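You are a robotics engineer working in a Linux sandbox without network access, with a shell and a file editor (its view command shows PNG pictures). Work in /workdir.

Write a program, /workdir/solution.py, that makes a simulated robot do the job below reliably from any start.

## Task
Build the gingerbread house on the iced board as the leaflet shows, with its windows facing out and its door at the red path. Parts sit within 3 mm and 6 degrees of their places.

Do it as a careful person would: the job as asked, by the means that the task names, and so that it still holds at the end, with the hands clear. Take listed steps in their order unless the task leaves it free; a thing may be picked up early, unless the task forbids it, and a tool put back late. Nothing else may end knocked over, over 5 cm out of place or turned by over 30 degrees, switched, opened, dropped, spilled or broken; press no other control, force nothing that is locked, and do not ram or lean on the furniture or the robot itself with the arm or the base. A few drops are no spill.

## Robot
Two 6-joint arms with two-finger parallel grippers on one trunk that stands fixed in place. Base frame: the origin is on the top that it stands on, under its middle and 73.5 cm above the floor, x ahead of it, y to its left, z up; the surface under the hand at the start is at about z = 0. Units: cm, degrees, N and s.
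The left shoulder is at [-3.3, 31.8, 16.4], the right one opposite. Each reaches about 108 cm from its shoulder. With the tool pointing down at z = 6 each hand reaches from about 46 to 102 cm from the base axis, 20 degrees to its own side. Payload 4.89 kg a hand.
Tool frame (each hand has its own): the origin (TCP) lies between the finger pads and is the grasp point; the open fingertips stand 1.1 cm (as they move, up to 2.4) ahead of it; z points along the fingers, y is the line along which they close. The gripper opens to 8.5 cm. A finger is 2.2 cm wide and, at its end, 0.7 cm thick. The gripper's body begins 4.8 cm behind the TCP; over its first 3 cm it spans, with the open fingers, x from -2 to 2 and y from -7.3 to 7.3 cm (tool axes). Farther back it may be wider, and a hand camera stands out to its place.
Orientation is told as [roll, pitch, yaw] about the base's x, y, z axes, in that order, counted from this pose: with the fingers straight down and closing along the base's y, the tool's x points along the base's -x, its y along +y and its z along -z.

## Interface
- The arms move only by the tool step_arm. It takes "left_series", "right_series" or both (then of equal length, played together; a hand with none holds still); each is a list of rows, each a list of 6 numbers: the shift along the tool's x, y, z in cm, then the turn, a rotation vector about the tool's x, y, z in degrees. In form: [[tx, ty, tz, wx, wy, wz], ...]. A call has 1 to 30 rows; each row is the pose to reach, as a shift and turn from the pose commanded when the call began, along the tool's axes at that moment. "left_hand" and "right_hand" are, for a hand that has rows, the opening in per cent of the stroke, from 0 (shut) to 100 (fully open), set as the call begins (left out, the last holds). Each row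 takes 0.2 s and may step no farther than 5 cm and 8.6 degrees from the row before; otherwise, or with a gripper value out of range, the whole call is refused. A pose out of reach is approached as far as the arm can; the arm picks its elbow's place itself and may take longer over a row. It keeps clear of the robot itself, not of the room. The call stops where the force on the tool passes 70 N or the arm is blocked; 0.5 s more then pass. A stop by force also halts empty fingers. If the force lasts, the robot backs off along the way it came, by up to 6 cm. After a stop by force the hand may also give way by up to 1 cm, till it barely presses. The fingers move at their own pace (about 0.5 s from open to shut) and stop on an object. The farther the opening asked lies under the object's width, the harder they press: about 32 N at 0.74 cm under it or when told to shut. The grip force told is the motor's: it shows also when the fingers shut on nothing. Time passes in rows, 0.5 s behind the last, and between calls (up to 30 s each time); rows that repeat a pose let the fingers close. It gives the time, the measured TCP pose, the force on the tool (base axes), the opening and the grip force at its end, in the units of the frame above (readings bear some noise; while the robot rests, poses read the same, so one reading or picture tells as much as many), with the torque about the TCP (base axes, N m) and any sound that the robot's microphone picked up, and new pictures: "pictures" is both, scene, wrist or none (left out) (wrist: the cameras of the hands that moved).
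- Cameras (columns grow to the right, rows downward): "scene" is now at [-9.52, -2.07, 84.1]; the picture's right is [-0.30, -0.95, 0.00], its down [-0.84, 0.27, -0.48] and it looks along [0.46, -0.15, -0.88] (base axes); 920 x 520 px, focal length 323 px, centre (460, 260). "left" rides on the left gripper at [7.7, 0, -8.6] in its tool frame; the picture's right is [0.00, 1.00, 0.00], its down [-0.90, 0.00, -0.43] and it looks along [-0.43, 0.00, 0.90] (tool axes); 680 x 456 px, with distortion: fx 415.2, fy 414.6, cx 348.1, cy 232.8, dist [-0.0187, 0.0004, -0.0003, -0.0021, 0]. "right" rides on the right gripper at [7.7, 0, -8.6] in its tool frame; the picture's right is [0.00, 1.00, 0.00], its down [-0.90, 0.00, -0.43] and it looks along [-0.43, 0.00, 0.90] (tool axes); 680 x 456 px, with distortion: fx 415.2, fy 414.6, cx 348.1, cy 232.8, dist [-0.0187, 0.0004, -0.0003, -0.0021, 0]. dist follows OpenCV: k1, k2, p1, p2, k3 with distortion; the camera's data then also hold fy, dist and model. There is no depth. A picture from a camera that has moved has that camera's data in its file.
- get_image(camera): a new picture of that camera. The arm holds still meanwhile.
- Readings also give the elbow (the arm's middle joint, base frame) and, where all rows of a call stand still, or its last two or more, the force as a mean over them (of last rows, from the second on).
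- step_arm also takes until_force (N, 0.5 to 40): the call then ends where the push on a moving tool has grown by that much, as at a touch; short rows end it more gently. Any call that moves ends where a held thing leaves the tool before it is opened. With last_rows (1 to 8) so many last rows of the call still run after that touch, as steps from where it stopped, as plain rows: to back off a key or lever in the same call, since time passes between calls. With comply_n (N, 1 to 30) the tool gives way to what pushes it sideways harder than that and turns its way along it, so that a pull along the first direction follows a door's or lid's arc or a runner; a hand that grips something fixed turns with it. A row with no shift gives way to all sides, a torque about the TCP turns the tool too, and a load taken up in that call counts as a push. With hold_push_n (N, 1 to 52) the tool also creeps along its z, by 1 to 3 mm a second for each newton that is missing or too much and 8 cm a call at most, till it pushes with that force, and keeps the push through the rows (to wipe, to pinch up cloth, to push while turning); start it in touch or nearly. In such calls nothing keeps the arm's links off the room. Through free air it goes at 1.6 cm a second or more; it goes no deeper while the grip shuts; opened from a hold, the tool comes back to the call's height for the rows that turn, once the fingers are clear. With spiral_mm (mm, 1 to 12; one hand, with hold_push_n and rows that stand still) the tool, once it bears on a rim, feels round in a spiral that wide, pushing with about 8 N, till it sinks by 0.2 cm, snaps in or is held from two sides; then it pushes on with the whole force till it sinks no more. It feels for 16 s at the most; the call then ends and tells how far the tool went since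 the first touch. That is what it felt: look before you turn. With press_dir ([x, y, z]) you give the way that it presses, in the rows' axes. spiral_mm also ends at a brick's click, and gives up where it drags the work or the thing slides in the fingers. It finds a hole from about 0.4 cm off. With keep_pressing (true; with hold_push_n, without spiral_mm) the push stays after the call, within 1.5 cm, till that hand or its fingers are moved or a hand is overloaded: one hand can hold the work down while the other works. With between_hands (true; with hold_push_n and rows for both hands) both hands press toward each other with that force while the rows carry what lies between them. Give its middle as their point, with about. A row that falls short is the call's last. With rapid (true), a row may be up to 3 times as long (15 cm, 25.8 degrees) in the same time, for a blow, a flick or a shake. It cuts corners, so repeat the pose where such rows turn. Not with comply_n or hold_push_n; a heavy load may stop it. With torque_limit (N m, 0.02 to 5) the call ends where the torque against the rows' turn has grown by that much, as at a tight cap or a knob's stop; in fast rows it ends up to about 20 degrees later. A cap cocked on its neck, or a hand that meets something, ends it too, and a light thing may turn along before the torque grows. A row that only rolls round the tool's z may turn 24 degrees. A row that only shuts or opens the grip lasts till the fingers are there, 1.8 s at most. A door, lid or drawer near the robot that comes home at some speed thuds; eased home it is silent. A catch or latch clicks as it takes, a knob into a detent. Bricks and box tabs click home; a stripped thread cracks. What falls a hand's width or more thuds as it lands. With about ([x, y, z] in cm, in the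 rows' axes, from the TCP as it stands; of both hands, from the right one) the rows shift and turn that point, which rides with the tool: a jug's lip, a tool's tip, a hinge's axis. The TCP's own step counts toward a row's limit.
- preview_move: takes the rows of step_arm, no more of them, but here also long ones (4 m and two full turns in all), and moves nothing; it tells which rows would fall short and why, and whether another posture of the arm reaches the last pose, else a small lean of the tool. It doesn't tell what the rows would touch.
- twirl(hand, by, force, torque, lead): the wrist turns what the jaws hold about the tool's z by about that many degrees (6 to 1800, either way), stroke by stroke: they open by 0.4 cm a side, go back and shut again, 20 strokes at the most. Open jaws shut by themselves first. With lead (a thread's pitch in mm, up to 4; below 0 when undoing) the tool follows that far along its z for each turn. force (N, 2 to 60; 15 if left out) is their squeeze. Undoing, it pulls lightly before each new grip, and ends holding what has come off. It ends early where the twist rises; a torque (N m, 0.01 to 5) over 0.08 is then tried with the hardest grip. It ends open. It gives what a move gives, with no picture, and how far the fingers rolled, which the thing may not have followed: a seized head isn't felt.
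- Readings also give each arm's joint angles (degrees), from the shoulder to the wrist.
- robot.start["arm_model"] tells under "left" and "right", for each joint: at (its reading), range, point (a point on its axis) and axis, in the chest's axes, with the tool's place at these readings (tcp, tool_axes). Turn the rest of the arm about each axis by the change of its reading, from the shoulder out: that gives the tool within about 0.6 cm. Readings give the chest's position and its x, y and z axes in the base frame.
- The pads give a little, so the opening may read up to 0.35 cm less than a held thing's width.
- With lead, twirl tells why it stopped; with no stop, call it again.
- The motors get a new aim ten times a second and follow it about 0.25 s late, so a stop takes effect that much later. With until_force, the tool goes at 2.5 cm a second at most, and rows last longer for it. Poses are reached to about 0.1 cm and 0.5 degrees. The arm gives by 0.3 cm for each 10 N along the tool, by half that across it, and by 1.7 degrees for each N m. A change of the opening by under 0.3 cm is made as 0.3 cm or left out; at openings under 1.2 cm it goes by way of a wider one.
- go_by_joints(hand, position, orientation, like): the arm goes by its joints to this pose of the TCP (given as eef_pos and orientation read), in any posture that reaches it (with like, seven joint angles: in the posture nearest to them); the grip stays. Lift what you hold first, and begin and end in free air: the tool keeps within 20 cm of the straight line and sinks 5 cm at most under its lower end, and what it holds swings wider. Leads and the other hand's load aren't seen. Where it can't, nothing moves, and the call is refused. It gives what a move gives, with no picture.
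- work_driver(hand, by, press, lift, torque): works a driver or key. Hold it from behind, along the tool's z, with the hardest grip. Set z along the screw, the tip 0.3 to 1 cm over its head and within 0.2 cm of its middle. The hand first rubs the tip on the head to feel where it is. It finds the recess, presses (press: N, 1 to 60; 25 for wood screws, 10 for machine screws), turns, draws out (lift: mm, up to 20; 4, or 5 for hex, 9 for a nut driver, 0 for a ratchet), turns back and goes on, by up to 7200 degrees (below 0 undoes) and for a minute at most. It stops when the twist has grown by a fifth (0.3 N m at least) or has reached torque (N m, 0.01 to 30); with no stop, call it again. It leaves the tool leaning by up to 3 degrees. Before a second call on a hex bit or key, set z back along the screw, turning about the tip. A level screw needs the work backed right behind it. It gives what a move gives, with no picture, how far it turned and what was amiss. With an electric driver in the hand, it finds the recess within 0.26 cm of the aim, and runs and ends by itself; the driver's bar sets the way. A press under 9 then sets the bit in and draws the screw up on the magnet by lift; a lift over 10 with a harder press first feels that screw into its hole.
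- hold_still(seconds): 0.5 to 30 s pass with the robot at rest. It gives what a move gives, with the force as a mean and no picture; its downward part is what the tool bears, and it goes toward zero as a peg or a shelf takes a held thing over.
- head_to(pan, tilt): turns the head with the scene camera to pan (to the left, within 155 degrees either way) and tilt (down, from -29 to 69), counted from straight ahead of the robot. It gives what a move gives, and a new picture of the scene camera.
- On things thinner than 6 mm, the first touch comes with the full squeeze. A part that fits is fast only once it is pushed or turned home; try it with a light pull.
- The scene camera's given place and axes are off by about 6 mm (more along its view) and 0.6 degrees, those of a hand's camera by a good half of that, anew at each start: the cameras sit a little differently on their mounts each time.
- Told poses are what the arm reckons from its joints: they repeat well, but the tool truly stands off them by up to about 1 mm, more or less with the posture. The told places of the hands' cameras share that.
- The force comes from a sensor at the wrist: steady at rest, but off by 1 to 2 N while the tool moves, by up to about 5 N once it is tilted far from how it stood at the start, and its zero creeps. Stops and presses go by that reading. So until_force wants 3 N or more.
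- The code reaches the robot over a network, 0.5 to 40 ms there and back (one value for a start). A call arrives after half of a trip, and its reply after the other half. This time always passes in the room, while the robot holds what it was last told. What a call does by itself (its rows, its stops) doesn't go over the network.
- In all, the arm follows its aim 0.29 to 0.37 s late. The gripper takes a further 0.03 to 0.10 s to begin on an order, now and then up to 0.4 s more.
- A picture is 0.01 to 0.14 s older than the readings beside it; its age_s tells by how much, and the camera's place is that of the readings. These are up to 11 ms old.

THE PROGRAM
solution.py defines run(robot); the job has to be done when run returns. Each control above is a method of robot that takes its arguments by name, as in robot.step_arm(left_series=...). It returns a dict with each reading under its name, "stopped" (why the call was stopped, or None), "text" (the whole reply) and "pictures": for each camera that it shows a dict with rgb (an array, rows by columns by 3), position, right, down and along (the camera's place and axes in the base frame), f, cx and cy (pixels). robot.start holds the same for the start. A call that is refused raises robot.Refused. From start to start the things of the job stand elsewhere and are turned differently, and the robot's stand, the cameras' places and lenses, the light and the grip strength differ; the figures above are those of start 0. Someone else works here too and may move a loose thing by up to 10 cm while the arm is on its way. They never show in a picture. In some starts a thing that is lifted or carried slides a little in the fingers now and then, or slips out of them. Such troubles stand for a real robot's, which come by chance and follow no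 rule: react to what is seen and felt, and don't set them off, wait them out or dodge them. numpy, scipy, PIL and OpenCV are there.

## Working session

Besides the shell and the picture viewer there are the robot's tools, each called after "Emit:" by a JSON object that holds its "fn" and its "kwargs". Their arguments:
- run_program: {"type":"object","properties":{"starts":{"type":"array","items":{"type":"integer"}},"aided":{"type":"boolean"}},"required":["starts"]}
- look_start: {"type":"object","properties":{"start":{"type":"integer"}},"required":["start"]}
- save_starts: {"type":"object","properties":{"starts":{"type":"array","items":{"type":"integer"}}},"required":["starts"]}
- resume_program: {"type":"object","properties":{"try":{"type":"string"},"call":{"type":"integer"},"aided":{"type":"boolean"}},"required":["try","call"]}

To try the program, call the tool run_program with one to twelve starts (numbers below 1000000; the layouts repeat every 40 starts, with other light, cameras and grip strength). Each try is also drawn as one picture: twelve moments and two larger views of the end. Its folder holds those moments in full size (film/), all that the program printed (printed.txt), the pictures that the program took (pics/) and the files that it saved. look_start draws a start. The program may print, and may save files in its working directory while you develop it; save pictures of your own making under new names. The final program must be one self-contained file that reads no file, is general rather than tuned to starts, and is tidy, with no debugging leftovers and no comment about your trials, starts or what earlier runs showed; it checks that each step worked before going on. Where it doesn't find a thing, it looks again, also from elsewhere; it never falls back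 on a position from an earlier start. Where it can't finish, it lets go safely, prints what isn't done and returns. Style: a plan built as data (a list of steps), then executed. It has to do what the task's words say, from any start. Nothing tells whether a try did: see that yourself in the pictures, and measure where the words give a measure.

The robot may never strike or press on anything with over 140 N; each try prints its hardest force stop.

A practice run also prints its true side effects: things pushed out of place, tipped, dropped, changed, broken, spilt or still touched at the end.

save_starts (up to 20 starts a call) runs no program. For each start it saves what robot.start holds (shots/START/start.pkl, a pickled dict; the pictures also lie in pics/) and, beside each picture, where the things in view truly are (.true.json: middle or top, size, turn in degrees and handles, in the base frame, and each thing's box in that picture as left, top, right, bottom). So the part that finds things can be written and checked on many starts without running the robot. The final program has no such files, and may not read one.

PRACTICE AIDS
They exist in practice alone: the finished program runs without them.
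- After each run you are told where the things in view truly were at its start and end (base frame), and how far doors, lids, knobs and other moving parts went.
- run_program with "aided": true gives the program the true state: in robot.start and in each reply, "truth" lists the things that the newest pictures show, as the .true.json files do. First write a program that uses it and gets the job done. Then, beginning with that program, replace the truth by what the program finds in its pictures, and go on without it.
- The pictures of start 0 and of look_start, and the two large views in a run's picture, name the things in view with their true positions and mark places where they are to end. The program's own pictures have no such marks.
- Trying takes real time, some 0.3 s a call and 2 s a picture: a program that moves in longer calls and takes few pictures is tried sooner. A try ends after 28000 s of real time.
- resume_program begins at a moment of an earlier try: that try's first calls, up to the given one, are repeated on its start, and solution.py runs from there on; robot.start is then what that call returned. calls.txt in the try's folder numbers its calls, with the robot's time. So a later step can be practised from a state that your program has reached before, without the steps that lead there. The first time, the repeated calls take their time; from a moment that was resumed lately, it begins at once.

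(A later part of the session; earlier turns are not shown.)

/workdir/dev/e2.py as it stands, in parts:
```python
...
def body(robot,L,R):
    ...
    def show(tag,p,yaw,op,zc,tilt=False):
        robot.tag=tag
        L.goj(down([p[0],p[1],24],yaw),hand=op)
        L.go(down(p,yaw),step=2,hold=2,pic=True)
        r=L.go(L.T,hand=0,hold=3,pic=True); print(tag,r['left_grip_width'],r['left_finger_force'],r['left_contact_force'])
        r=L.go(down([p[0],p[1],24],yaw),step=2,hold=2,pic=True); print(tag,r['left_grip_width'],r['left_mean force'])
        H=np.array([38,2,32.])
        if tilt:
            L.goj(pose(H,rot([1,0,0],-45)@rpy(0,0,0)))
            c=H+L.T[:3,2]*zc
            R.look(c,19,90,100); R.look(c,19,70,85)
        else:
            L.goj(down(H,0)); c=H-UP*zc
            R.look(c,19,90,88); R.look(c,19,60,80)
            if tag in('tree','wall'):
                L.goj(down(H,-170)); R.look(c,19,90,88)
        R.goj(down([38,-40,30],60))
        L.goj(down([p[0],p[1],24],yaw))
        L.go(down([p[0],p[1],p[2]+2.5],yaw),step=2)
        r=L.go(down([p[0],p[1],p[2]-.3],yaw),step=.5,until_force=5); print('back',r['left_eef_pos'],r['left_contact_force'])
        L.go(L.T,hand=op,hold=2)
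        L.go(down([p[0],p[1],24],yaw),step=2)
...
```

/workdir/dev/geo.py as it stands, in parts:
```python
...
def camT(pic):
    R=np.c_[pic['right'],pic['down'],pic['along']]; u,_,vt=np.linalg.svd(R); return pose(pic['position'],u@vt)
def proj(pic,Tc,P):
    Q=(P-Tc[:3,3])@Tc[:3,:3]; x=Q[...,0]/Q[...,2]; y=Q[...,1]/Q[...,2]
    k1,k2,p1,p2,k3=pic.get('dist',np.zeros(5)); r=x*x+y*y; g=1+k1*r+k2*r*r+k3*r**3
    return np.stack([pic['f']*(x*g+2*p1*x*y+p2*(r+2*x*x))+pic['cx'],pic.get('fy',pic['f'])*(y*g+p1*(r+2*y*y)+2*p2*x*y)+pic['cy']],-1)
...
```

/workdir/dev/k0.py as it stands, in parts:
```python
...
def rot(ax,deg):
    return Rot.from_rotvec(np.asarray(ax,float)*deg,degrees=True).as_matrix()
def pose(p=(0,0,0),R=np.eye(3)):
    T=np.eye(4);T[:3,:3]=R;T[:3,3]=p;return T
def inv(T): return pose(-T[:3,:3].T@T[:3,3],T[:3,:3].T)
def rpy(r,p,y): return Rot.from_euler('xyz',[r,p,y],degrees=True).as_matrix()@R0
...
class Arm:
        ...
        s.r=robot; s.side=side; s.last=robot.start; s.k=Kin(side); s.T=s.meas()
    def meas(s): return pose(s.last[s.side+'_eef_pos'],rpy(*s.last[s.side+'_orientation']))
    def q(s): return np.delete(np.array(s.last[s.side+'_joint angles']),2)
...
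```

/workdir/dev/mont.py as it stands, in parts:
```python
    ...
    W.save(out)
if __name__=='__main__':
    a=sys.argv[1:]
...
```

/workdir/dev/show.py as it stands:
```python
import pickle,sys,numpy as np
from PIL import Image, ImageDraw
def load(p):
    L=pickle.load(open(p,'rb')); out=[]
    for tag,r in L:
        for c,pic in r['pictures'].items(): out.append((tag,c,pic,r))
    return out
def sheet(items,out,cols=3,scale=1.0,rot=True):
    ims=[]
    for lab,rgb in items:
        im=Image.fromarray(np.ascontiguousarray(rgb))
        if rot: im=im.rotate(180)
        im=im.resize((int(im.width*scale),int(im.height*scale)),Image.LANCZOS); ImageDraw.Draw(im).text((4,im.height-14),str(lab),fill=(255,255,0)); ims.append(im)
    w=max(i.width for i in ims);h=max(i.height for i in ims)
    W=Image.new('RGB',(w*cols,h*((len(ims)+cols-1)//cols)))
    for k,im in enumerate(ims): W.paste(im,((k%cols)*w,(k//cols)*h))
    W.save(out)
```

View /tmp/m.png

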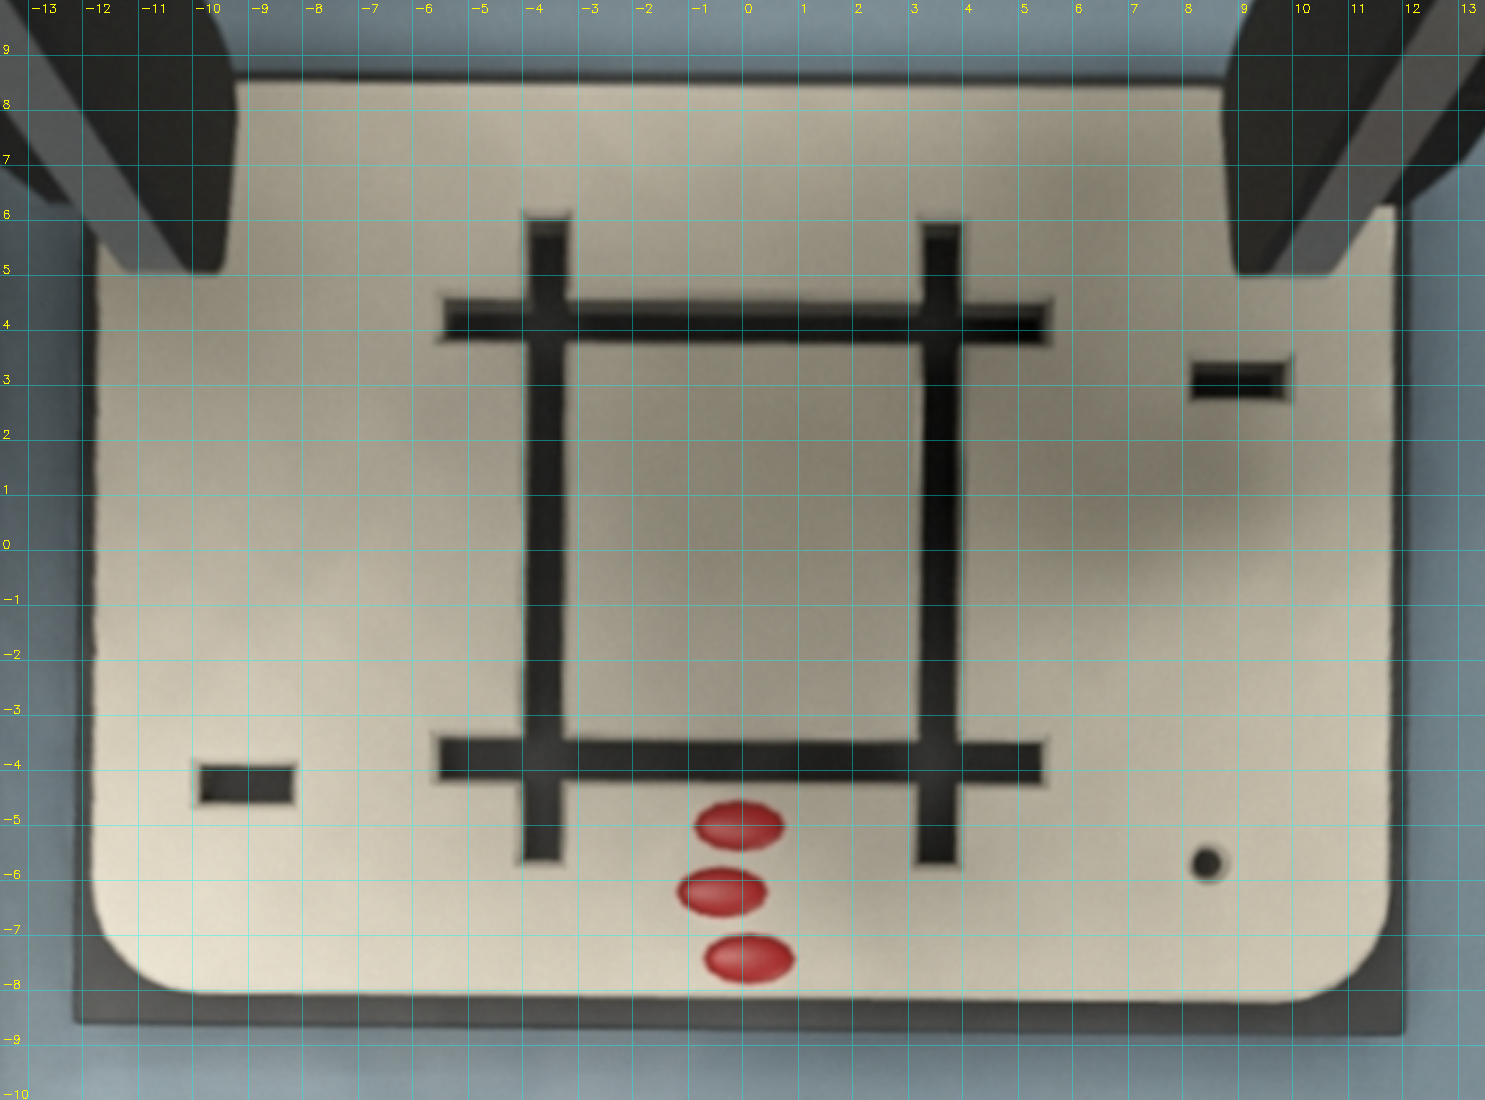

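```bash
cd /workdir; cat > dev/cal0.py <<'E'
exec(open('/workdir/dev/geo.py').read())
from scipy.optimize import least_squares
from scipy.ndimage import map_coordinates
def dpose(v): return pose(v[:3],rot(v[3:6],1))
def edges(poly,z,step=.25,sign=1,trim=.2):
    P=[];O=[]
    poly=np.array(poly,float)
    for a,b in zip(poly,np.roll(poly,-1,0)):
        L=np.linalg.norm(b-a); t=(b-a)/L; n=max(1,int((L-2*trim)/step))
        for s in ((np.arange(n)+.5)/n*(L-2*trim)+trim if L>2*trim else [L/2]):
            P.append([*(a+t*s),z]);O.append([sign*t[1],-sign*t[0],0])
    return np.array(P),np.array(O)
NAMES=dict(zt=2.0,ix=12,iy=8.5,gx=3.6,gy=4.0,w=.35,lx=5.45,ly=5.85,c=.12,t1x=-9,t1y=-4.5,t2x=9,t2y=3,tl=.85,hx=8.5,hy=-5.9,hr=.3,r1x=0,r1y=-5.2,r2x=-.3,r2y=-6.4,r3x=.2,r3y=-7.6,ra=.8,rb=.45,rz=2.0)
def seg(a,b,z,o,n):
    s=(np.arange(n)+.5)/n; return np.c_[np.outer(1-s,a)+np.outer(s,b),np.full(n,z)],np.tile([*o,0.],(n,1))
def board(d):
    g=type('g',(),d); out=[]; zc=g.zt-g.c
    for s in(1,-1):
        out+=[seg((s*g.ix,-6),(s*g.ix,6),g.zt,(s,0),30)+(0,),seg((-9.5,s*g.iy),(9.5,s*g.iy),g.zt,(0,s),40)+(0,)]
        for t in(1,-1):
            for a,b,n in((-3.3,3.3,20),(4.7,5.5,3),(-5.5,-4.7,3)): out.append(seg((s*g.gx+t*g.w,a),(s*g.gx+t*g.w,b),zc,(-t,0),n)+(1,))
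            for a,b,n in((-2.9,2.9,20),(4.3,5.1,3),(-5.1,-4.3,3)): out.append(seg((a,s*g.gy+t*g.w),(b,s*g.gy+t*g.w),zc,(0,-t),n)+(1,))
            out.append(seg((s*g.gx-.15,t*g.ly),(s*g.gx+.15,t*g.ly),zc,(0,-t),2)+(1,)); out.append(seg((t*g.lx,s*g.gy-.15),(t*g.lx,s*g.gy+.15),zc,(-t,0),2)+(1,))
        for x,y in((g.t1x,g.t1y),(g.t2x,g.t2y)):
            out+=[seg((x-.6,y+s*g.w),(x+.6,y+s*g.w),zc,(0,-s),5)+(1,),seg((x+s*g.tl,y-.15),(x+s*g.tl,y+.15),zc,(-s,0),2)+(1,)]
    a=np.arange(16)*np.pi/8; c,s=np.cos(a),np.sin(a)
    out.append((np.c_[g.hx+g.hr*c,g.hy+g.hr*s,0*c+zc],np.c_[-c,-s,0*c],1))
    for x,y in((g.r1x,g.r1y),(g.r2x,g.r2y),(g.r3x,g.r3y)):
        o=np.c_[c/g.ra,s/g.rb,0*c]; out.append((np.c_[x+g.ra*c,y+g.rb*s,0*c+g.rz],-o/np.linalg.norm(o,axis=1)[:,None],2))
    return np.vstack([o[0] for o in out]),np.vstack([o[1] for o in out]),np.concatenate([[o[2]]*len(o[0]) for o in out])
def measure(pic,Tc,P,O,R):
    uv=proj(pic,Tc,P); t=proj(pic,Tc,P+.01*np.cross(UP,O))-uv; t/=np.linalg.norm(t,axis=1)[:,None]; n=np.c_[t[:,1],-t[:,0]]
    n*=np.sign(((proj(pic,Tc,P+.01*O)-uv)*n).sum(1))[:,None]
    s=np.arange(-R-1,R+1.01,.5); g=pic.setdefault('g',cv2.GaussianBlur(pic['rgb'][...,1].astype('f4'),(0,0),.7))
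    pr=0
    for k in(-1,0,1):
        q=uv[:,None]+s[None,:,None]*n[:,None]+k*t[:,None]; pr=pr+map_coordinates(g,[q[...,1],q[...,0]],order=3,mode='nearest')/3
    d=pr[:,:-2]-pr[:,2:]; i=np.clip(d.argmax(1),1,d.shape[1]-2); a=np.arange(len(d)); l,m,r=d[a,i-1],d[a,i],d[a,i+1]
    off=s[1:-1][i]+.5*np.clip(.5*(l-r)/np.minimum(l-2*m+r,-1e-6),-1,1)
    fing=(uv[:,1]>295)&(np.abs(uv[:,0]-348)>125)
    ok=(m>8)&(abs(off)<R-.3)&~fing&(uv>5).all(1)&(uv<[675,451]).all(1)
    return uv+off[:,None]*n,n,ok
if __name__=='__main__':
  D=load('runs/005_start0/log.pkl'); V=[d for d in D if d[0] in('boardL','boardR')]
  MOUNT=pose([7.68,0,-8.64],Rot.from_euler('xyz',[-25.48,0,90],degrees=True).as_matrix())
  for src in('eef','cam'):
    base=[camT(v[2]) if src=='cam' else pose(v[3][v[1]+'_eef_pos'],rpy(*v[3][v[1]+'_orientation']))@MOUNT for v in V]
    keys=list(NAMES); nk=len(keys); x=np.r_[np.zeros(12),np.zeros(8),np.zeros(nk),np.zeros(6*len(V))]
    def un(x):
        d={k:NAMES[k]+x[20+i] for i,k in enumerate(keys)}; out=[]
        for j,v in enumerate(V):
            s=int(v[1]=='right'); b=x[12+4*s:16+4*s]; B=pose([38.1+b[0],-15.3+b[1],b[2]],rot(UP,-90+b[3]))
            out.append(inv(B)@base[j]@dpose(x[6*s:6*s+6])@dpose(x[20+nk+6*j:26+nk+6*j]))
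        return d,out
    sig=np.r_[[.5]*12,[1,1,.06,2]*2,[.1]*nk,[.03,.03,.03,.05,.05,.05]*len(V)]
    for R in(14,7,4,2.5,2.5):
        d,Ts=un(x); P,O,K=board(d); M=[]
        for v,T in zip(V,Ts):
            tg,n,ok=measure(v[2],T,P,O,R); view=(T[:3,3]-P); view/=np.linalg.norm(view,axis=1)[:,None]
            ok&=((view*O).sum(1)<0.02)|(K==2)|(R>5); M.append((tg[ok],n[ok],ok))
        def res(x):
            d,Ts=un(x); P=board(d)[0]
            return np.concatenate([((proj(v[2],T,P[ok])-tg)*n).sum(1) for v,T,(tg,n,ok) in zip(V,Ts,M)])
        for it in range(3):
            r=res(x); 
            if it==0: J=np.array([(res(x+1e-4*e)-r)/1e-4 for e in np.eye(len(x))]).T
            w=1/(1+(r/(R/6))**2)/.5**2; H=J.T@(J*w[:,None])+np.diag(sig**-2.); x=x-np.linalg.solve(H,J.T@(w*r)+x/sig**2)
    d,Ts=un(x); r=res(x)
    print(src,'rms',np.median(abs(r))*1.48,len(r)); print('mounts',x[:12].round(3)); print('board',x[12:20].round(3)); print({k:round(float(v),3) for k,v in d.items()})
    pv=x[20+nk:].reshape(-1,6); print('per view',pv.std(0).round(3))
    if src=='cam': pickle.dump((x[:12],x[12:20]),open('/tmp/cal0.pkl','wb'))
E
time python3 dev/cal0.py
```

```text
eef rms 0.20495713641245583 5872
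mounts [-0.2   -0.338 -0.001 -0.132  0.301 -0.054  0.297 -0.096  0.093  0.369
 -0.109  0.508]
board [-0.023 -0.023  0.027 -0.359  0.005  0.045 -0.01  -0.489]
{'zt': 1.978, 'ix': 11.807, 'iy': 8.305, 'gx': 3.602, 'gy': 3.997, 'w': 0.369, 'lx': 5.5, 'ly': 5.847, 'c': 0.018, 't1x': -9.015, 't1y': -4.501, 't2x': 9.017, 't2y': 3.027, 'tl': 0.856, 'hx': 8.505, 'hy': -5.798, 'hr': 0.259, 'r1x': -0.004, 'r1y': -5.191, 'r2x': -0.304, 'r2y': -6.392, 'r3x': 0.196, 'r3y': -7.592, 'ra': 0.811, 'rb': 0.456, 'rz': 2.069}
per view [0.015 0.02  0.017 0.048 0.036 0.04 ]
cam rms 0.20210517933724875 5857
mounts [-0.182 -0.322 -0.039 -0.135  0.277 -0.085  0.302 -0.079  0.075  0.416
 -0.129  0.513]
board [-0.06  -0.024  0.059 -0.35   0.019  0.047 -0.017 -0.528]
{'zt': 2.012, 'ix': 11.8, 'iy': 8.3, 'gx': 3.599, 'gy': 3.994, 'w': 0.369, 'lx': 5.496, 'ly': 5.844, 'c': 0.017, 't1x': -9.009, 't1y': -4.498, 't2x': 9.012, 't2y': 3.025, 'tl': 0.855, 'hx': 8.5, 'hy': -5.794, 'hr': 0.26, 'r1x': -0.003, 'r1y': -5.188, 'r2x': -0.303, 'r2y': -6.388, 'r3x': 0.197, 'r3y': -7.587, 'ra': 0.811, 'rb': 0.456, 'rz': 2.105}
per view [0.018 0.021 0.014 0.056 0.034 0.036]
real	0m11.093s
user	0m12.071s
sys	0m0.307s
```

```bash
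cd /workdir; ls; ls dev runs; cat dev/k0.py
```

```text
dev
pics
runs
shots
solution.py
start0
dev:
cal0.py
e1.py
e2.py
e3.py
e4.py
e5.py
geo.py
k0.py
mini.py
mont.py
show.py

runs:
003_start2
004_start0
005_start0
006_start1
006_start10
006_start15
006_start19
006_start26
007_start14
007_start21
007_start22
007_start25
007_start27
007_start6
008_start14
008_start19
import numpy as np, pickle, json
from scipy.spatial.transform import Rotation as Rot
R0=np.diag([-1.,1.,-1.]); UP=np.array([0,0,1.])
def rot(ax,deg):
    return Rot.from_rotvec(np.asarray(ax,float)*deg,degrees=True).as_matrix()
def pose(p=(0,0,0),R=np.eye(3)):
    T=np.eye(4);T[:3,:3]=R;T[:3,3]=p;return T
def inv(T): return pose(-T[:3,:3].T@T[:3,3],T[:3,:3].T)
def rpy(r,p,y): return Rot.from_euler('xyz',[r,p,y],degrees=True).as_matrix()@R0
CAMP=np.array([7.72,0,-8.64])
class Kin:
    def __init__(s,side):
        s.s=1 if side=='right' else -1; s.base=np.array([6,-42*s.s,16.39])
    def fk(s,q):
        j1,j2,j3,j4,j5,j6=np.radians(q); f=s.s*j1
        e=np.array([np.cos(f),np.sin(f),0]);a=np.array([-np.sin(f),np.cos(f),0])
        ps=j2+j3-j4;u=e*np.cos(ps)-UP*np.sin(ps);w=-(UP*np.cos(ps)+e*np.sin(ps))
        z=w*np.sin(j5)+s.s*a*np.cos(j5)
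        W2=s.base+s.s*13.4*a+(42.5*np.sin(j2)+39.2*np.sin(j2+j3))*e+(42.5*np.cos(j2)+39.2*np.cos(j2+j3))*UP
        x=-u*np.cos(j6)-s.s*np.cross(z,u)*np.sin(j6)
        return pose(W2+10*u+24.2*z,np.c_[x,np.cross(z,x),z])
    def ik(s,T):
        z=T[:3,2];W=T[:3,3]-24.2*z-s.base;d=np.hypot(*W[:2])
        if d<13.5: return None
        f=np.arctan2(W[1],W[0])-s.s*np.arcsin(13.4/d)
        e=np.array([np.cos(f),np.sin(f),0]);a=np.array([-np.sin(f),np.cos(f),0])
        j5=np.arccos(np.clip(s.s*z@a,-1,1));ps=np.arctan2(-z@e,-z[2])
        u=e*np.cos(ps)-UP*np.sin(ps);W2=W-10*u;r,h=W2@e,W2[2]
        c=(r*r+h*h-42.5**2-39.2**2)/(2*42.5*39.2)
        if abs(c)>1: return None
        j3=np.arccos(c);j2=np.arctan2(r,h)-np.arctan2(39.2*np.sin(j3),42.5+39.2*c)
        j6=np.arctan2(-s.s*np.cross(z,u)@T[:3,0],-u@T[:3,0])
        return np.degrees([s.s*f,j2,j3,j2+j3-ps,j5,j6])
class Arm:
    def __init__(s,robot,side):
        s.r=robot; s.side=side; s.last=robot.start; s.k=Kin(side); s.T=s.meas()
    def meas(s): return pose(s.last[s.side+'_eef_pos'],rpy(*s.last[s.side+'_orientation']))
    def q(s): return np.delete(np.array(s.last[s.side+'_joint angles']),2)
    def row(s,T,T0=None):
        D=inv(s.T if T0 is None else T0)@T
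        return [float(v) for v in np.r_[D[:3,3],Rot.from_matrix(D[:3,:3]).as_rotvec(degrees=True)]]
    def follow(s,Ts,hand=None,pic=False,hold=0,**kw):
        Ts=list(Ts)+[Ts[-1]]*hold
        while Ts:
            n=0
            while n<min(30,len(Ts)) and np.linalg.norm(s.row(Ts[n])[3:])<150: n+=1
            part,Ts=Ts[:n],Ts[n:]
            a={s.side+'_series':[s.row(T) for T in part]}; a.update(kw)
            if hand is not None: a[s.side+'_hand']=float(hand)
            if pic and not Ts: a['pictures']='wrist' if pic is True else pic
            s.last=s.r.step_arm(**a); s.T=part[-1]
            if s.last['stopped'] or 'out of reach' in s.last['text']:
                print('STOP',s.last['stopped'],[l for l in s.last['text'].split('\n') if 'reach' in l]); s.T=s.meas(); break
        return s.last
    def line(s,T,step=4.,ang=7.,T0=None):
        T0=s.T if T0 is None else T0
        r=np.array(s.row(T,T0)); n=max(1,int(np.ceil(max(np.linalg.norm(r[:3])/step,np.linalg.norm(r[3:])/ang))))
        return [T0@pose(r[:3]*(i+1)/n,rot(r[3:],(i+1)/n)) for i in range(n)]
    def jpath(s,q1,q0=None):
        q0=s.k.ik(s.T) if q0 is None else q0
        n=1
        while True:
            Ts=[s.k.fk(q0+(q1-q0)*i/n) for i in range(n+1)]
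            rs=np.array([s.row(b,a) for a,b in zip(Ts,Ts[1:])])
            if np.linalg.norm(rs[:,:3],axis=1).max()<4.5 and np.linalg.norm(rs[:,3:],axis=1).max()<7.5: return Ts[1:]
            n+=1
    def go(s,T,step=4.,**kw): return s.follow(s.line(T,step),**kw)
    def goj(s,T,**kw): return s.follow(s.jpath(s.k.ik(T) if np.ndim(T)==2 else np.array(T,float)),**kw)
    def lookT(s,target,dist,yaw,elev):
        R=rpy(0,0,yaw)@rot([0,1,0],-(elev-25.5))
        al=R@np.array([-0.4305,0,0.9026])
        return pose(np.array(target,float)-al*dist-R@CAMP,R)
    def look(s,target,dist,yaw,elev,**kw):
        r=s.goj(s.lookT(target,dist,yaw,elev),pic=True,hold=2,**kw); return r
```

```bash
cd /workdir; cat dev/geo.py; cat dev/show.py; cat dev/mont.py; cat dev/cal0.py
```

```text
import sys; sys.path.insert(0,'/workdir/dev')
from show import *
import cv2
exec(open('/workdir/dev/k0.py').read())
def camT(pic):
    R=np.c_[pic['right'],pic['down'],pic['along']]; u,_,vt=np.linalg.svd(R); return pose(pic['position'],u@vt)
def proj(pic,Tc,P):
    Q=(P-Tc[:3,3])@Tc[:3,:3]; x=Q[...,0]/Q[...,2]; y=Q[...,1]/Q[...,2]
    k1,k2,p1,p2,k3=pic.get('dist',np.zeros(5)); r=x*x+y*y; g=1+k1*r+k2*r*r+k3*r**3
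    return np.stack([pic['f']*(x*g+2*p1*x*y+p2*(r+2*x*x))+pic['cx'],pic.get('fy',pic['f'])*(y*g+p1*(r+2*y*y)+2*p2*x*y)+pic['cy']],-1)
def rect(pic,Tc,T,xr,yr,res=60,grid=1.):
    xs=np.arange(xr[0],xr[1],1/res); ys=np.arange(yr[1],yr[0],-1/res); X,Y=np.meshgrid(xs,ys)
    P=X[...,None]*T[:3,0]+Y[...,None]*T[:3,1]+T[:3,3]; uv=proj(pic,Tc,P).astype('f4')
    im=cv2.remap(pic['rgb'],uv[...,0],uv[...,1],cv2.INTER_CUBIC)
    if grid:
        ov=im.copy()
        for x in np.arange(np.ceil(xr[0]),xr[1],grid):
            c=int(round((x-xr[0])*res)); ov[:,c:c+1]=(0,255,255); cv2.putText(im,f'{x:g}',(c+2,12),0,.4,(255,255,0),1)
        for y in np.arange(np.ceil(yr[0]),yr[1],grid):
            c=int(round((yr[1]-y)*res)); ov[c:c+1]=(0,255,255); cv2.putText(im,f'{y:g}',(2,c-2),0,.4,(255,255,0),1)
        im=np.where((ov!=im).any(-1,keepdims=True)&(ov==(0,255,255)).all(-1,keepdims=True),(im*.6+ov*.4).astype('u1'),im)
    return im
import pickle,sys,numpy as np
from PIL import Image, ImageDraw
def load(p):
    L=pickle.load(open(p,'rb')); out=[]
    for tag,r in L:
        for c,pic in r['pictures'].items(): out.append((tag,c,pic,r))
    return out
def sheet(items,out,cols=3,scale=1.0,rot=True):
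    ims=[]
    for lab,rgb in items:
        im=Image.fromarray(np.ascontiguousarray(rgb))
        if rot: im=im.rotate(180)
        im=im.resize((int(im.width*scale),int(im.height*scale)),Image.LANCZOS); ImageDraw.Draw(im).text((4,im.height-14),str(lab),fill=(255,255,0)); ims.append(im)
    w=max(i.width for i in ims);h=max(i.height for i in ims)
    W=Image.new('RGB',(w*cols,h*((len(ims)+cols-1)//cols)))
    for k,im in enumerate(ims): W.paste(im,((k%cols)*w,(k//cols)*h))
    W.save(out)
import sys
from PIL import Image
def mont(files,out,cols=2,rot=False,scale=1.0):
    ims=[Image.open(f).convert('RGB') for f in files]
    if rot: ims=[i.rotate(180) for i in ims]
    if scale!=1: ims=[i.resize((int(i.width*scale),int(i.height*scale)),Image.LANCZOS) for i in ims]
    w=max(i.width for i in ims);h=max(i.height for i in ims)
    W=Image.new('RGB',(w*cols,h*((len(ims)+cols-1)//cols)))
    for k,im in enumerate(ims): W.paste(im,((k%cols)*w,(k//cols)*h))
    W.save(out)
if __name__=='__main__':
    a=sys.argv[1:]
    mont(a[4:],a[0],int(a[1]),a[2]=='1',float(a[3]))
exec(open('/workdir/dev/geo.py').read())
from scipy.optimize import least_squares
from scipy.ndimage import map_coordinates
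def dpose(v): return pose(v[:3],rot(v[3:6],1))
def edges(poly,z,step=.25,sign=1,trim=.2):
    P=[];O=[]
    poly=np.array(poly,float)
    for a,b in zip(poly,np.roll(poly,-1,0)):
        L=np.linalg.norm(b-a); t=(b-a)/L; n=max(1,int((L-2*trim)/step))
        for s in ((np.arange(n)+.5)/n*(L-2*trim)+trim if L>2*trim else [L/2]):
            P.append([*(a+t*s),z]);O.append([sign*t[1],-sign*t[0],0])
    return np.array(P),np.array(O)
NAMES=dict(zt=2.0,ix=12,iy=8.5,gx=3.6,gy=4.0,w=.35,lx=5.45,ly=5.85,c=.12,t1x=-9,t1y=-4.5,t2x=9,t2y=3,tl=.85,hx=8.5,hy=-5.9,hr=.3,r1x=0,r1y=-5.2,r2x=-.3,r2y=-6.4,r3x=.2,r3y=-7.6,ra=.8,rb=.45,rz=2.0)
def seg(a,b,z,o,n):
    s=(np.arange(n)+.5)/n; return np.c_[np.outer(1-s,a)+np.outer(s,b),np.full(n,z)],np.tile([*o,0.],(n,1))
def board(d):
    g=type('g',(),d); out=[]; zc=g.zt-g.c
    for s in(1,-1):
        out+=[seg((s*g.ix,-6),(s*g.ix,6),g.zt,(s,0),30)+(0,),seg((-9.5,s*g.iy),(9.5,s*g.iy),g.zt,(0,s),40)+(0,)]
        for t in(1,-1):
            for a,b,n in((-3.3,3.3,20),(4.7,5.5,3),(-5.5,-4.7,3)): out.append(seg((s*g.gx+t*g.w,a),(s*g.gx+t*g.w,b),zc,(-t,0),n)+(1,))
            for a,b,n in((-2.9,2.9,20),(4.3,5.1,3),(-5.1,-4.3,3)): out.append(seg((a,s*g.gy+t*g.w),(b,s*g.gy+t*g.w),zc,(0,-t),n)+(1,))
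            out.append(seg((s*g.gx-.15,t*g.ly),(s*g.gx+.15,t*g.ly),zc,(0,-t),2)+(1,)); out.append(seg((t*g.lx,s*g.gy-.15),(t*g.lx,s*g.gy+.15),zc,(-t,0),2)+(1,))
        for x,y in((g.t1x,g.t1y),(g.t2x,g.t2y)):
            out+=[seg((x-.6,y+s*g.w),(x+.6,y+s*g.w),zc,(0,-s),5)+(1,),seg((x+s*g.tl,y-.15),(x+s*g.tl,y+.15),zc,(-s,0),2)+(1,)]
    a=np.arange(16)*np.pi/8; c,s=np.cos(a),np.sin(a)
    out.append((np.c_[g.hx+g.hr*c,g.hy+g.hr*s,0*c+zc],np.c_[-c,-s,0*c],1))
    for x,y in((g.r1x,g.r1y),(g.r2x,g.r2y),(g.r3x,g.r3y)):
        o=np.c_[c/g.ra,s/g.rb,0*c]; out.append((np.c_[x+g.ra*c,y+g.rb*s,0*c+g.rz],-o/np.linalg.norm(o,axis=1)[:,None],2))
    return np.vstack([o[0] for o in out]),np.vstack([o[1] for o in out]),np.concatenate([[o[2]]*len(o[0]) for o in out])
def measure(pic,Tc,P,O,R):
    uv=proj(pic,Tc,P); t=proj(pic,Tc,P+.01*np.cross(UP,O))-uv; t/=np.linalg.norm(t,axis=1)[:,None]; n=np.c_[t[:,1],-t[:,0]]
    n*=np.sign(((proj(pic,Tc,P+.01*O)-uv)*n).sum(1))[:,None]
    s=np.arange(-R-1,R+1.01,.5); g=pic.setdefault('g',cv2.GaussianBlur(pic['rgb'][...,1].astype('f4'),(0,0),.7))
    pr=0
    for k in(-1,0,1):
        q=uv[:,None]+s[None,:,None]*n[:,None]+k*t[:,None]; pr=pr+map_coordinates(g,[q[...,1],q[...,0]],order=3,mode='nearest')/3
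    d=pr[:,:-2]-pr[:,2:]; i=np.clip(d.argmax(1),1,d.shape[1]-2); a=np.arange(len(d)); l,m,r=d[a,i-1],d[a,i],d[a,i+1]
    off=s[1:-1][i]+.5*np.clip(.5*(l-r)/np.minimum(l-2*m+r,-1e-6),-1,1)
    fing=(uv[:,1]>295)&(np.abs(uv[:,0]-348)>125)
    ok=(m>8)&(abs(off)<R-.3)&~fing&(uv>5).all(1)&(uv<[675,451]).all(1)
    return uv+off[:,None]*n,n,ok
if __name__=='__main__':
  D=load('runs/005_start0/log.pkl'); V=[d for d in D if d[0] in('boardL','boardR')]
  MOUNT=pose([7.68,0,-8.64],Rot.from_euler('xyz',[-25.48,0,90],degrees=True).as_matrix())
  for src in('eef','cam'):
    base=[camT(v[2]) if src=='cam' else pose(v[3][v[1]+'_eef_pos'],rpy(*v[3][v[1]+'_orientation']))@MOUNT for v in V]
    keys=list(NAMES); nk=len(keys); x=np.r_[np.zeros(12),np.zeros(8),np.zeros(nk),np.zeros(6*len(V))]
    def un(x):
        d={k:NAMES[k]+x[20+i] for i,k in enumerate(keys)}; out=[]
        for j,v in enumerate(V):
            s=int(v[1]=='right'); b=x[12+4*s:16+4*s]; B=pose([38.1+b[0],-15.3+b[1],b[2]],rot(UP,-90+b[3]))
            out.append(inv(B)@base[j]@dpose(x[6*s:6*s+6])@dpose(x[20+nk+6*j:26+nk+6*j]))
        return d,out
    sig=np.r_[[.5]*12,[1,1,.06,2]*2,[.1]*nk,[.03,.03,.03,.05,.05,.05]*len(V)]
    for R in(14,7,4,2.5,2.5):
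        d,Ts=un(x); P,O,K=board(d); M=[]
        for v,T in zip(V,Ts):
            tg,n,ok=measure(v[2],T,P,O,R); view=(T[:3,3]-P); view/=np.linalg.norm(view,axis=1)[:,None]
            ok&=((view*O).sum(1)<0.02)|(K==2)|(R>5); M.append((tg[ok],n[ok],ok))
        def res(x):
            d,Ts=un(x); P=board(d)[0]
            return np.concatenate([((proj(v[2],T,P[ok])-tg)*n).sum(1) for v,T,(tg,n,ok) in zip(V,Ts,M)])
        for it in range(3):
            r=res(x); 
            if it==0: J=np.array([(res(x+1e-4*e)-r)/1e-4 for e in np.eye(len(x))]).T
            w=1/(1+(r/(R/6))**2)/.5**2; H=J.T@(J*w[:,None])+np.diag(sig**-2.); x=x-np.linalg.solve(H,J.T@(w*r)+x/sig**2)
    d,Ts=un(x); r=res(x)
    print(src,'rms',np.median(abs(r))*1.48,len(r)); print('mounts',x[:12].round(3)); print('board',x[12:20].round(3)); print({k:round(float(v),3) for k,v in d.items()})
    pv=x[20+nk:].reshape(-1,6); print('per view',pv.std(0).round(3))
    if src=='cam': pickle.dump((x[:12],x[12:20]),open('/tmp/cal0.pkl','wb'))
```

View /workdir/start0/pics/000_scene.png

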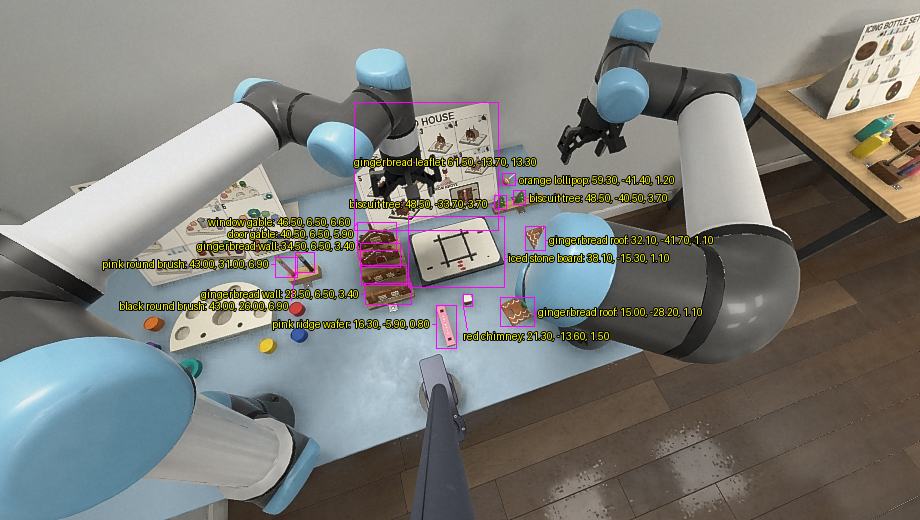

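```bash
cd /workdir; cat shots/0/pics/*scene*.true.json | python3 -c "
import json,sys
d=json.load(sys.stdin)
d=d['things'] if isinstance(d,dict) and 'things' in d else d
for t in d: print(t)
"; ls runs/004_start0/pics; python3 dev/cal0.py
```

```text
{'name': 'iced stone board', 'centre': [38.1, -15.3, 1.1], 'size': [25.0, 18.0, 2.1], 'yaw': -90.0, 'tilt': 0, 'foot_top_z': [0.0, 2.1], 'box': [408, 216, 504, 287]}
{'name': 'gingerbread wall', 'centre': [28.5, 6.5, 3.4], 'size': [11.6, 0.6, 6.0], 'yaw': -90.0, 'tilt': 0, 'foot_top_z': [0.4, 6.4], 'box': [365, 283, 411, 304]}
{'name': 'gingerbread wall', 'centre': [34.5, 6.5, 3.4], 'size': [11.6, 0.6, 6.0], 'yaw': -90.0, 'tilt': 0, 'foot_top_z': [0.4, 6.4], 'box': [361, 265, 406, 285]}
{'name': 'door gable', 'centre': [40.5, 6.5, 5.9], 'size': [10.8, 0.6, 11.0], 'yaw': -90.0, 'tilt': 0, 'foot_top_z': [0.4, 11.4], 'box': [360, 243, 400, 267]}
{'name': 'window gable', 'centre': [46.5, 6.5, 6.6], 'size': [10.8, 0.6, 12.3], 'yaw': -90.0, 'tilt': 0, 'foot_top_z': [0.4, 12.7], 'box': [357, 222, 396, 250]}
{'name': 'gingerbread roof', 'centre': [15.0, -28.2, 1.1], 'size': [6.8, 11.6, 2.2], 'yaw': -170.0, 'tilt': 0, 'foot_top_z': [0.0, 2.2], 'box': [500, 297, 534, 326]}
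{'name': 'gingerbread roof', 'centre': [32.1, -41.7, 1.1], 'size': [6.8, 11.6, 2.2], 'yaw': 93.0, 'tilt': 0, 'foot_top_z': [0.0, 2.2], 'box': [525, 226, 545, 250]}
{'name': 'pink ridge wafer', 'centre': [16.3, -5.9, 0.8], 'size': [2.2, 11.2, 1.5], 'yaw': -91.0, 'tilt': 0, 'foot_top_z': [0.0, 1.5], 'box': [436, 305, 456, 348]}
{'name': 'red chimney', 'centre': [21.3, -13.6, 1.5], 'size': [2.0, 2.0, 3.0], 'yaw': -3.0, 'tilt': 0, 'foot_top_z': [0.0, 3.0], 'box': [463, 294, 472, 306]}
{'name': 'biscuit tree', 'centre': [48.5, -40.5, 3.7], 'size': [4.2, 0.6, 6.6], 'yaw': -90.0, 'tilt': 0, 'foot_top_z': [0.4, 7.0], 'box': [513, 190, 525, 204]}
{'name': 'biscuit tree', 'centre': [48.5, -33.7, 3.7], 'size': [4.2, 0.6, 6.6], 'yaw': -90.0, 'tilt': 0, 'foot_top_z': [0.4, 7.0], 'box': [494, 195, 506, 209]}
{'name': 'orange lollipop', 'centre': [59.3, -41.4, 1.2], 'size': [2.2, 2.2, 5.4], 'yaw': -156.0, 'tilt': 95, 'foot_top_z': [-0.5, 2.9], 'box': [502, 173, 515, 185]}
{'name': 'gingerbread leaflet', 'centre': [61.5, -13.7, 13.3], 'size': [42.0, 19.3, 26.5], 'yaw': -90.0, 'tilt': 0, 'foot_top_z': [0.0, 26.5], 'box': [354, 102, 498, 230]}
{'name': 'black round brush', 'centre': [43.0, 26.0, 6.9], 'size': [1.2, 1.2, 12.7], 'yaw': -90.0, 'tilt': 0, 'foot_top_z': [0.5, 13.2], 'box': [295, 252, 314, 272]}
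{'name': 'pink round brush', 'centre': [43.0, 31.0, 6.9], 'size': [1.2, 1.2, 12.7], 'yaw': -90.0, 'tilt': 0, 'foot_top_z': [0.5, 13.2], 'box': [275, 257, 297, 277]}
000_left.json
000_left.png
000_right.json
000_right.png
000_scene.json
000_scene.png
002_left.json
002_left.png
003_left.json
003_left.png
005_left.json
005_left.png
006_left.json
006_left.png
007_left.json
007_left.png
009_left.json
009_left.png
010_left.json
010_left.png
013_left.json
013_left.png
014_left.json
014_left.png
015_left.json
015_left.png
017_left.json
017_left.png
018_left.json
018_left.png
021_left.json
021_left.png
022_left.json
022_left.png
025_right.json
025_right.png
026_right.json
026_right.png
027_right.json
027_right.png
eef rms 0.20495713641245583 5872
mounts [-0.2   -0.338 -0.001 -0.132  0.301 -0.054  0.297 -0.096  0.093  0.369
 -0.109  0.508]
board [-0.023 -0.023  0.027 -0.359  0.005  0.045 -0.01  -0.489]
{'zt': 1.978, 'ix': 11.807, 'iy': 8.305, 'gx': 3.602, 'gy': 3.997, 'w': 0.369, 'lx': 5.5, 'ly': 5.847, 'c': 0.018, 't1x': -9.015, 't1y': -4.501, 't2x': 9.017, 't2y': 3.027, 'tl': 0.856, 'hx': 8.505, 'hy': -5.798, 'hr': 0.259, 'r1x': -0.004, 'r1y': -5.191, 'r2x': -0.304, 'r2y': -6.392, 'r3x': 0.196, 'r3y': -7.592, 'ra': 0.811, 'rb': 0.456, 'rz': 2.069}
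per view [0.015 0.02  0.017 0.048 0.036 0.04 ]
cam rms 0.20210517933724875 5857
mounts [-0.182 -0.322 -0.039 -0.135  0.277 -0.085  0.302 -0.079  0.075  0.416
 -0.129  0.513]
board [-0.06  -0.024  0.059 -0.35   0.019  0.047 -0.017 -0.528]
{'zt': 2.012, 'ix': 11.8, 'iy': 8.3, 'gx': 3.599, 'gy': 3.994, 'w': 0.369, 'lx': 5.496, 'ly': 5.844, 'c': 0.017, 't1x': -9.009, 't1y': -4.498, 't2x': 9.012, 't2y': 3.025, 'tl': 0.855, 'hx': 8.5, 'hy': -5.794, 'hr': 0.26, 'r1x': -0.003, 'r1y': -5.188, 'r2x': -0.303, 'r2y': -6.388, 'r3x': 0.197, 'r3y': -7.587, 'ra': 0.811, 'rb': 0.456, 'rz': 2.105}
per view [0.018 0.021 0.014 0.056 0.034 0.036]
```

```bash
cd /workdir; python3 dev/mont.py /tmp/m.png 2 1 1.15 runs/004_start0/pics/002_left.png runs/004_start0/pics/003_left.png runs/004_start0/pics/005_left.png runs/004_start0/pics/006_left.png runs/004_start0/pics/007_left.png runs/004_start0/pics/009_left.png
```

```text
(no output)
```

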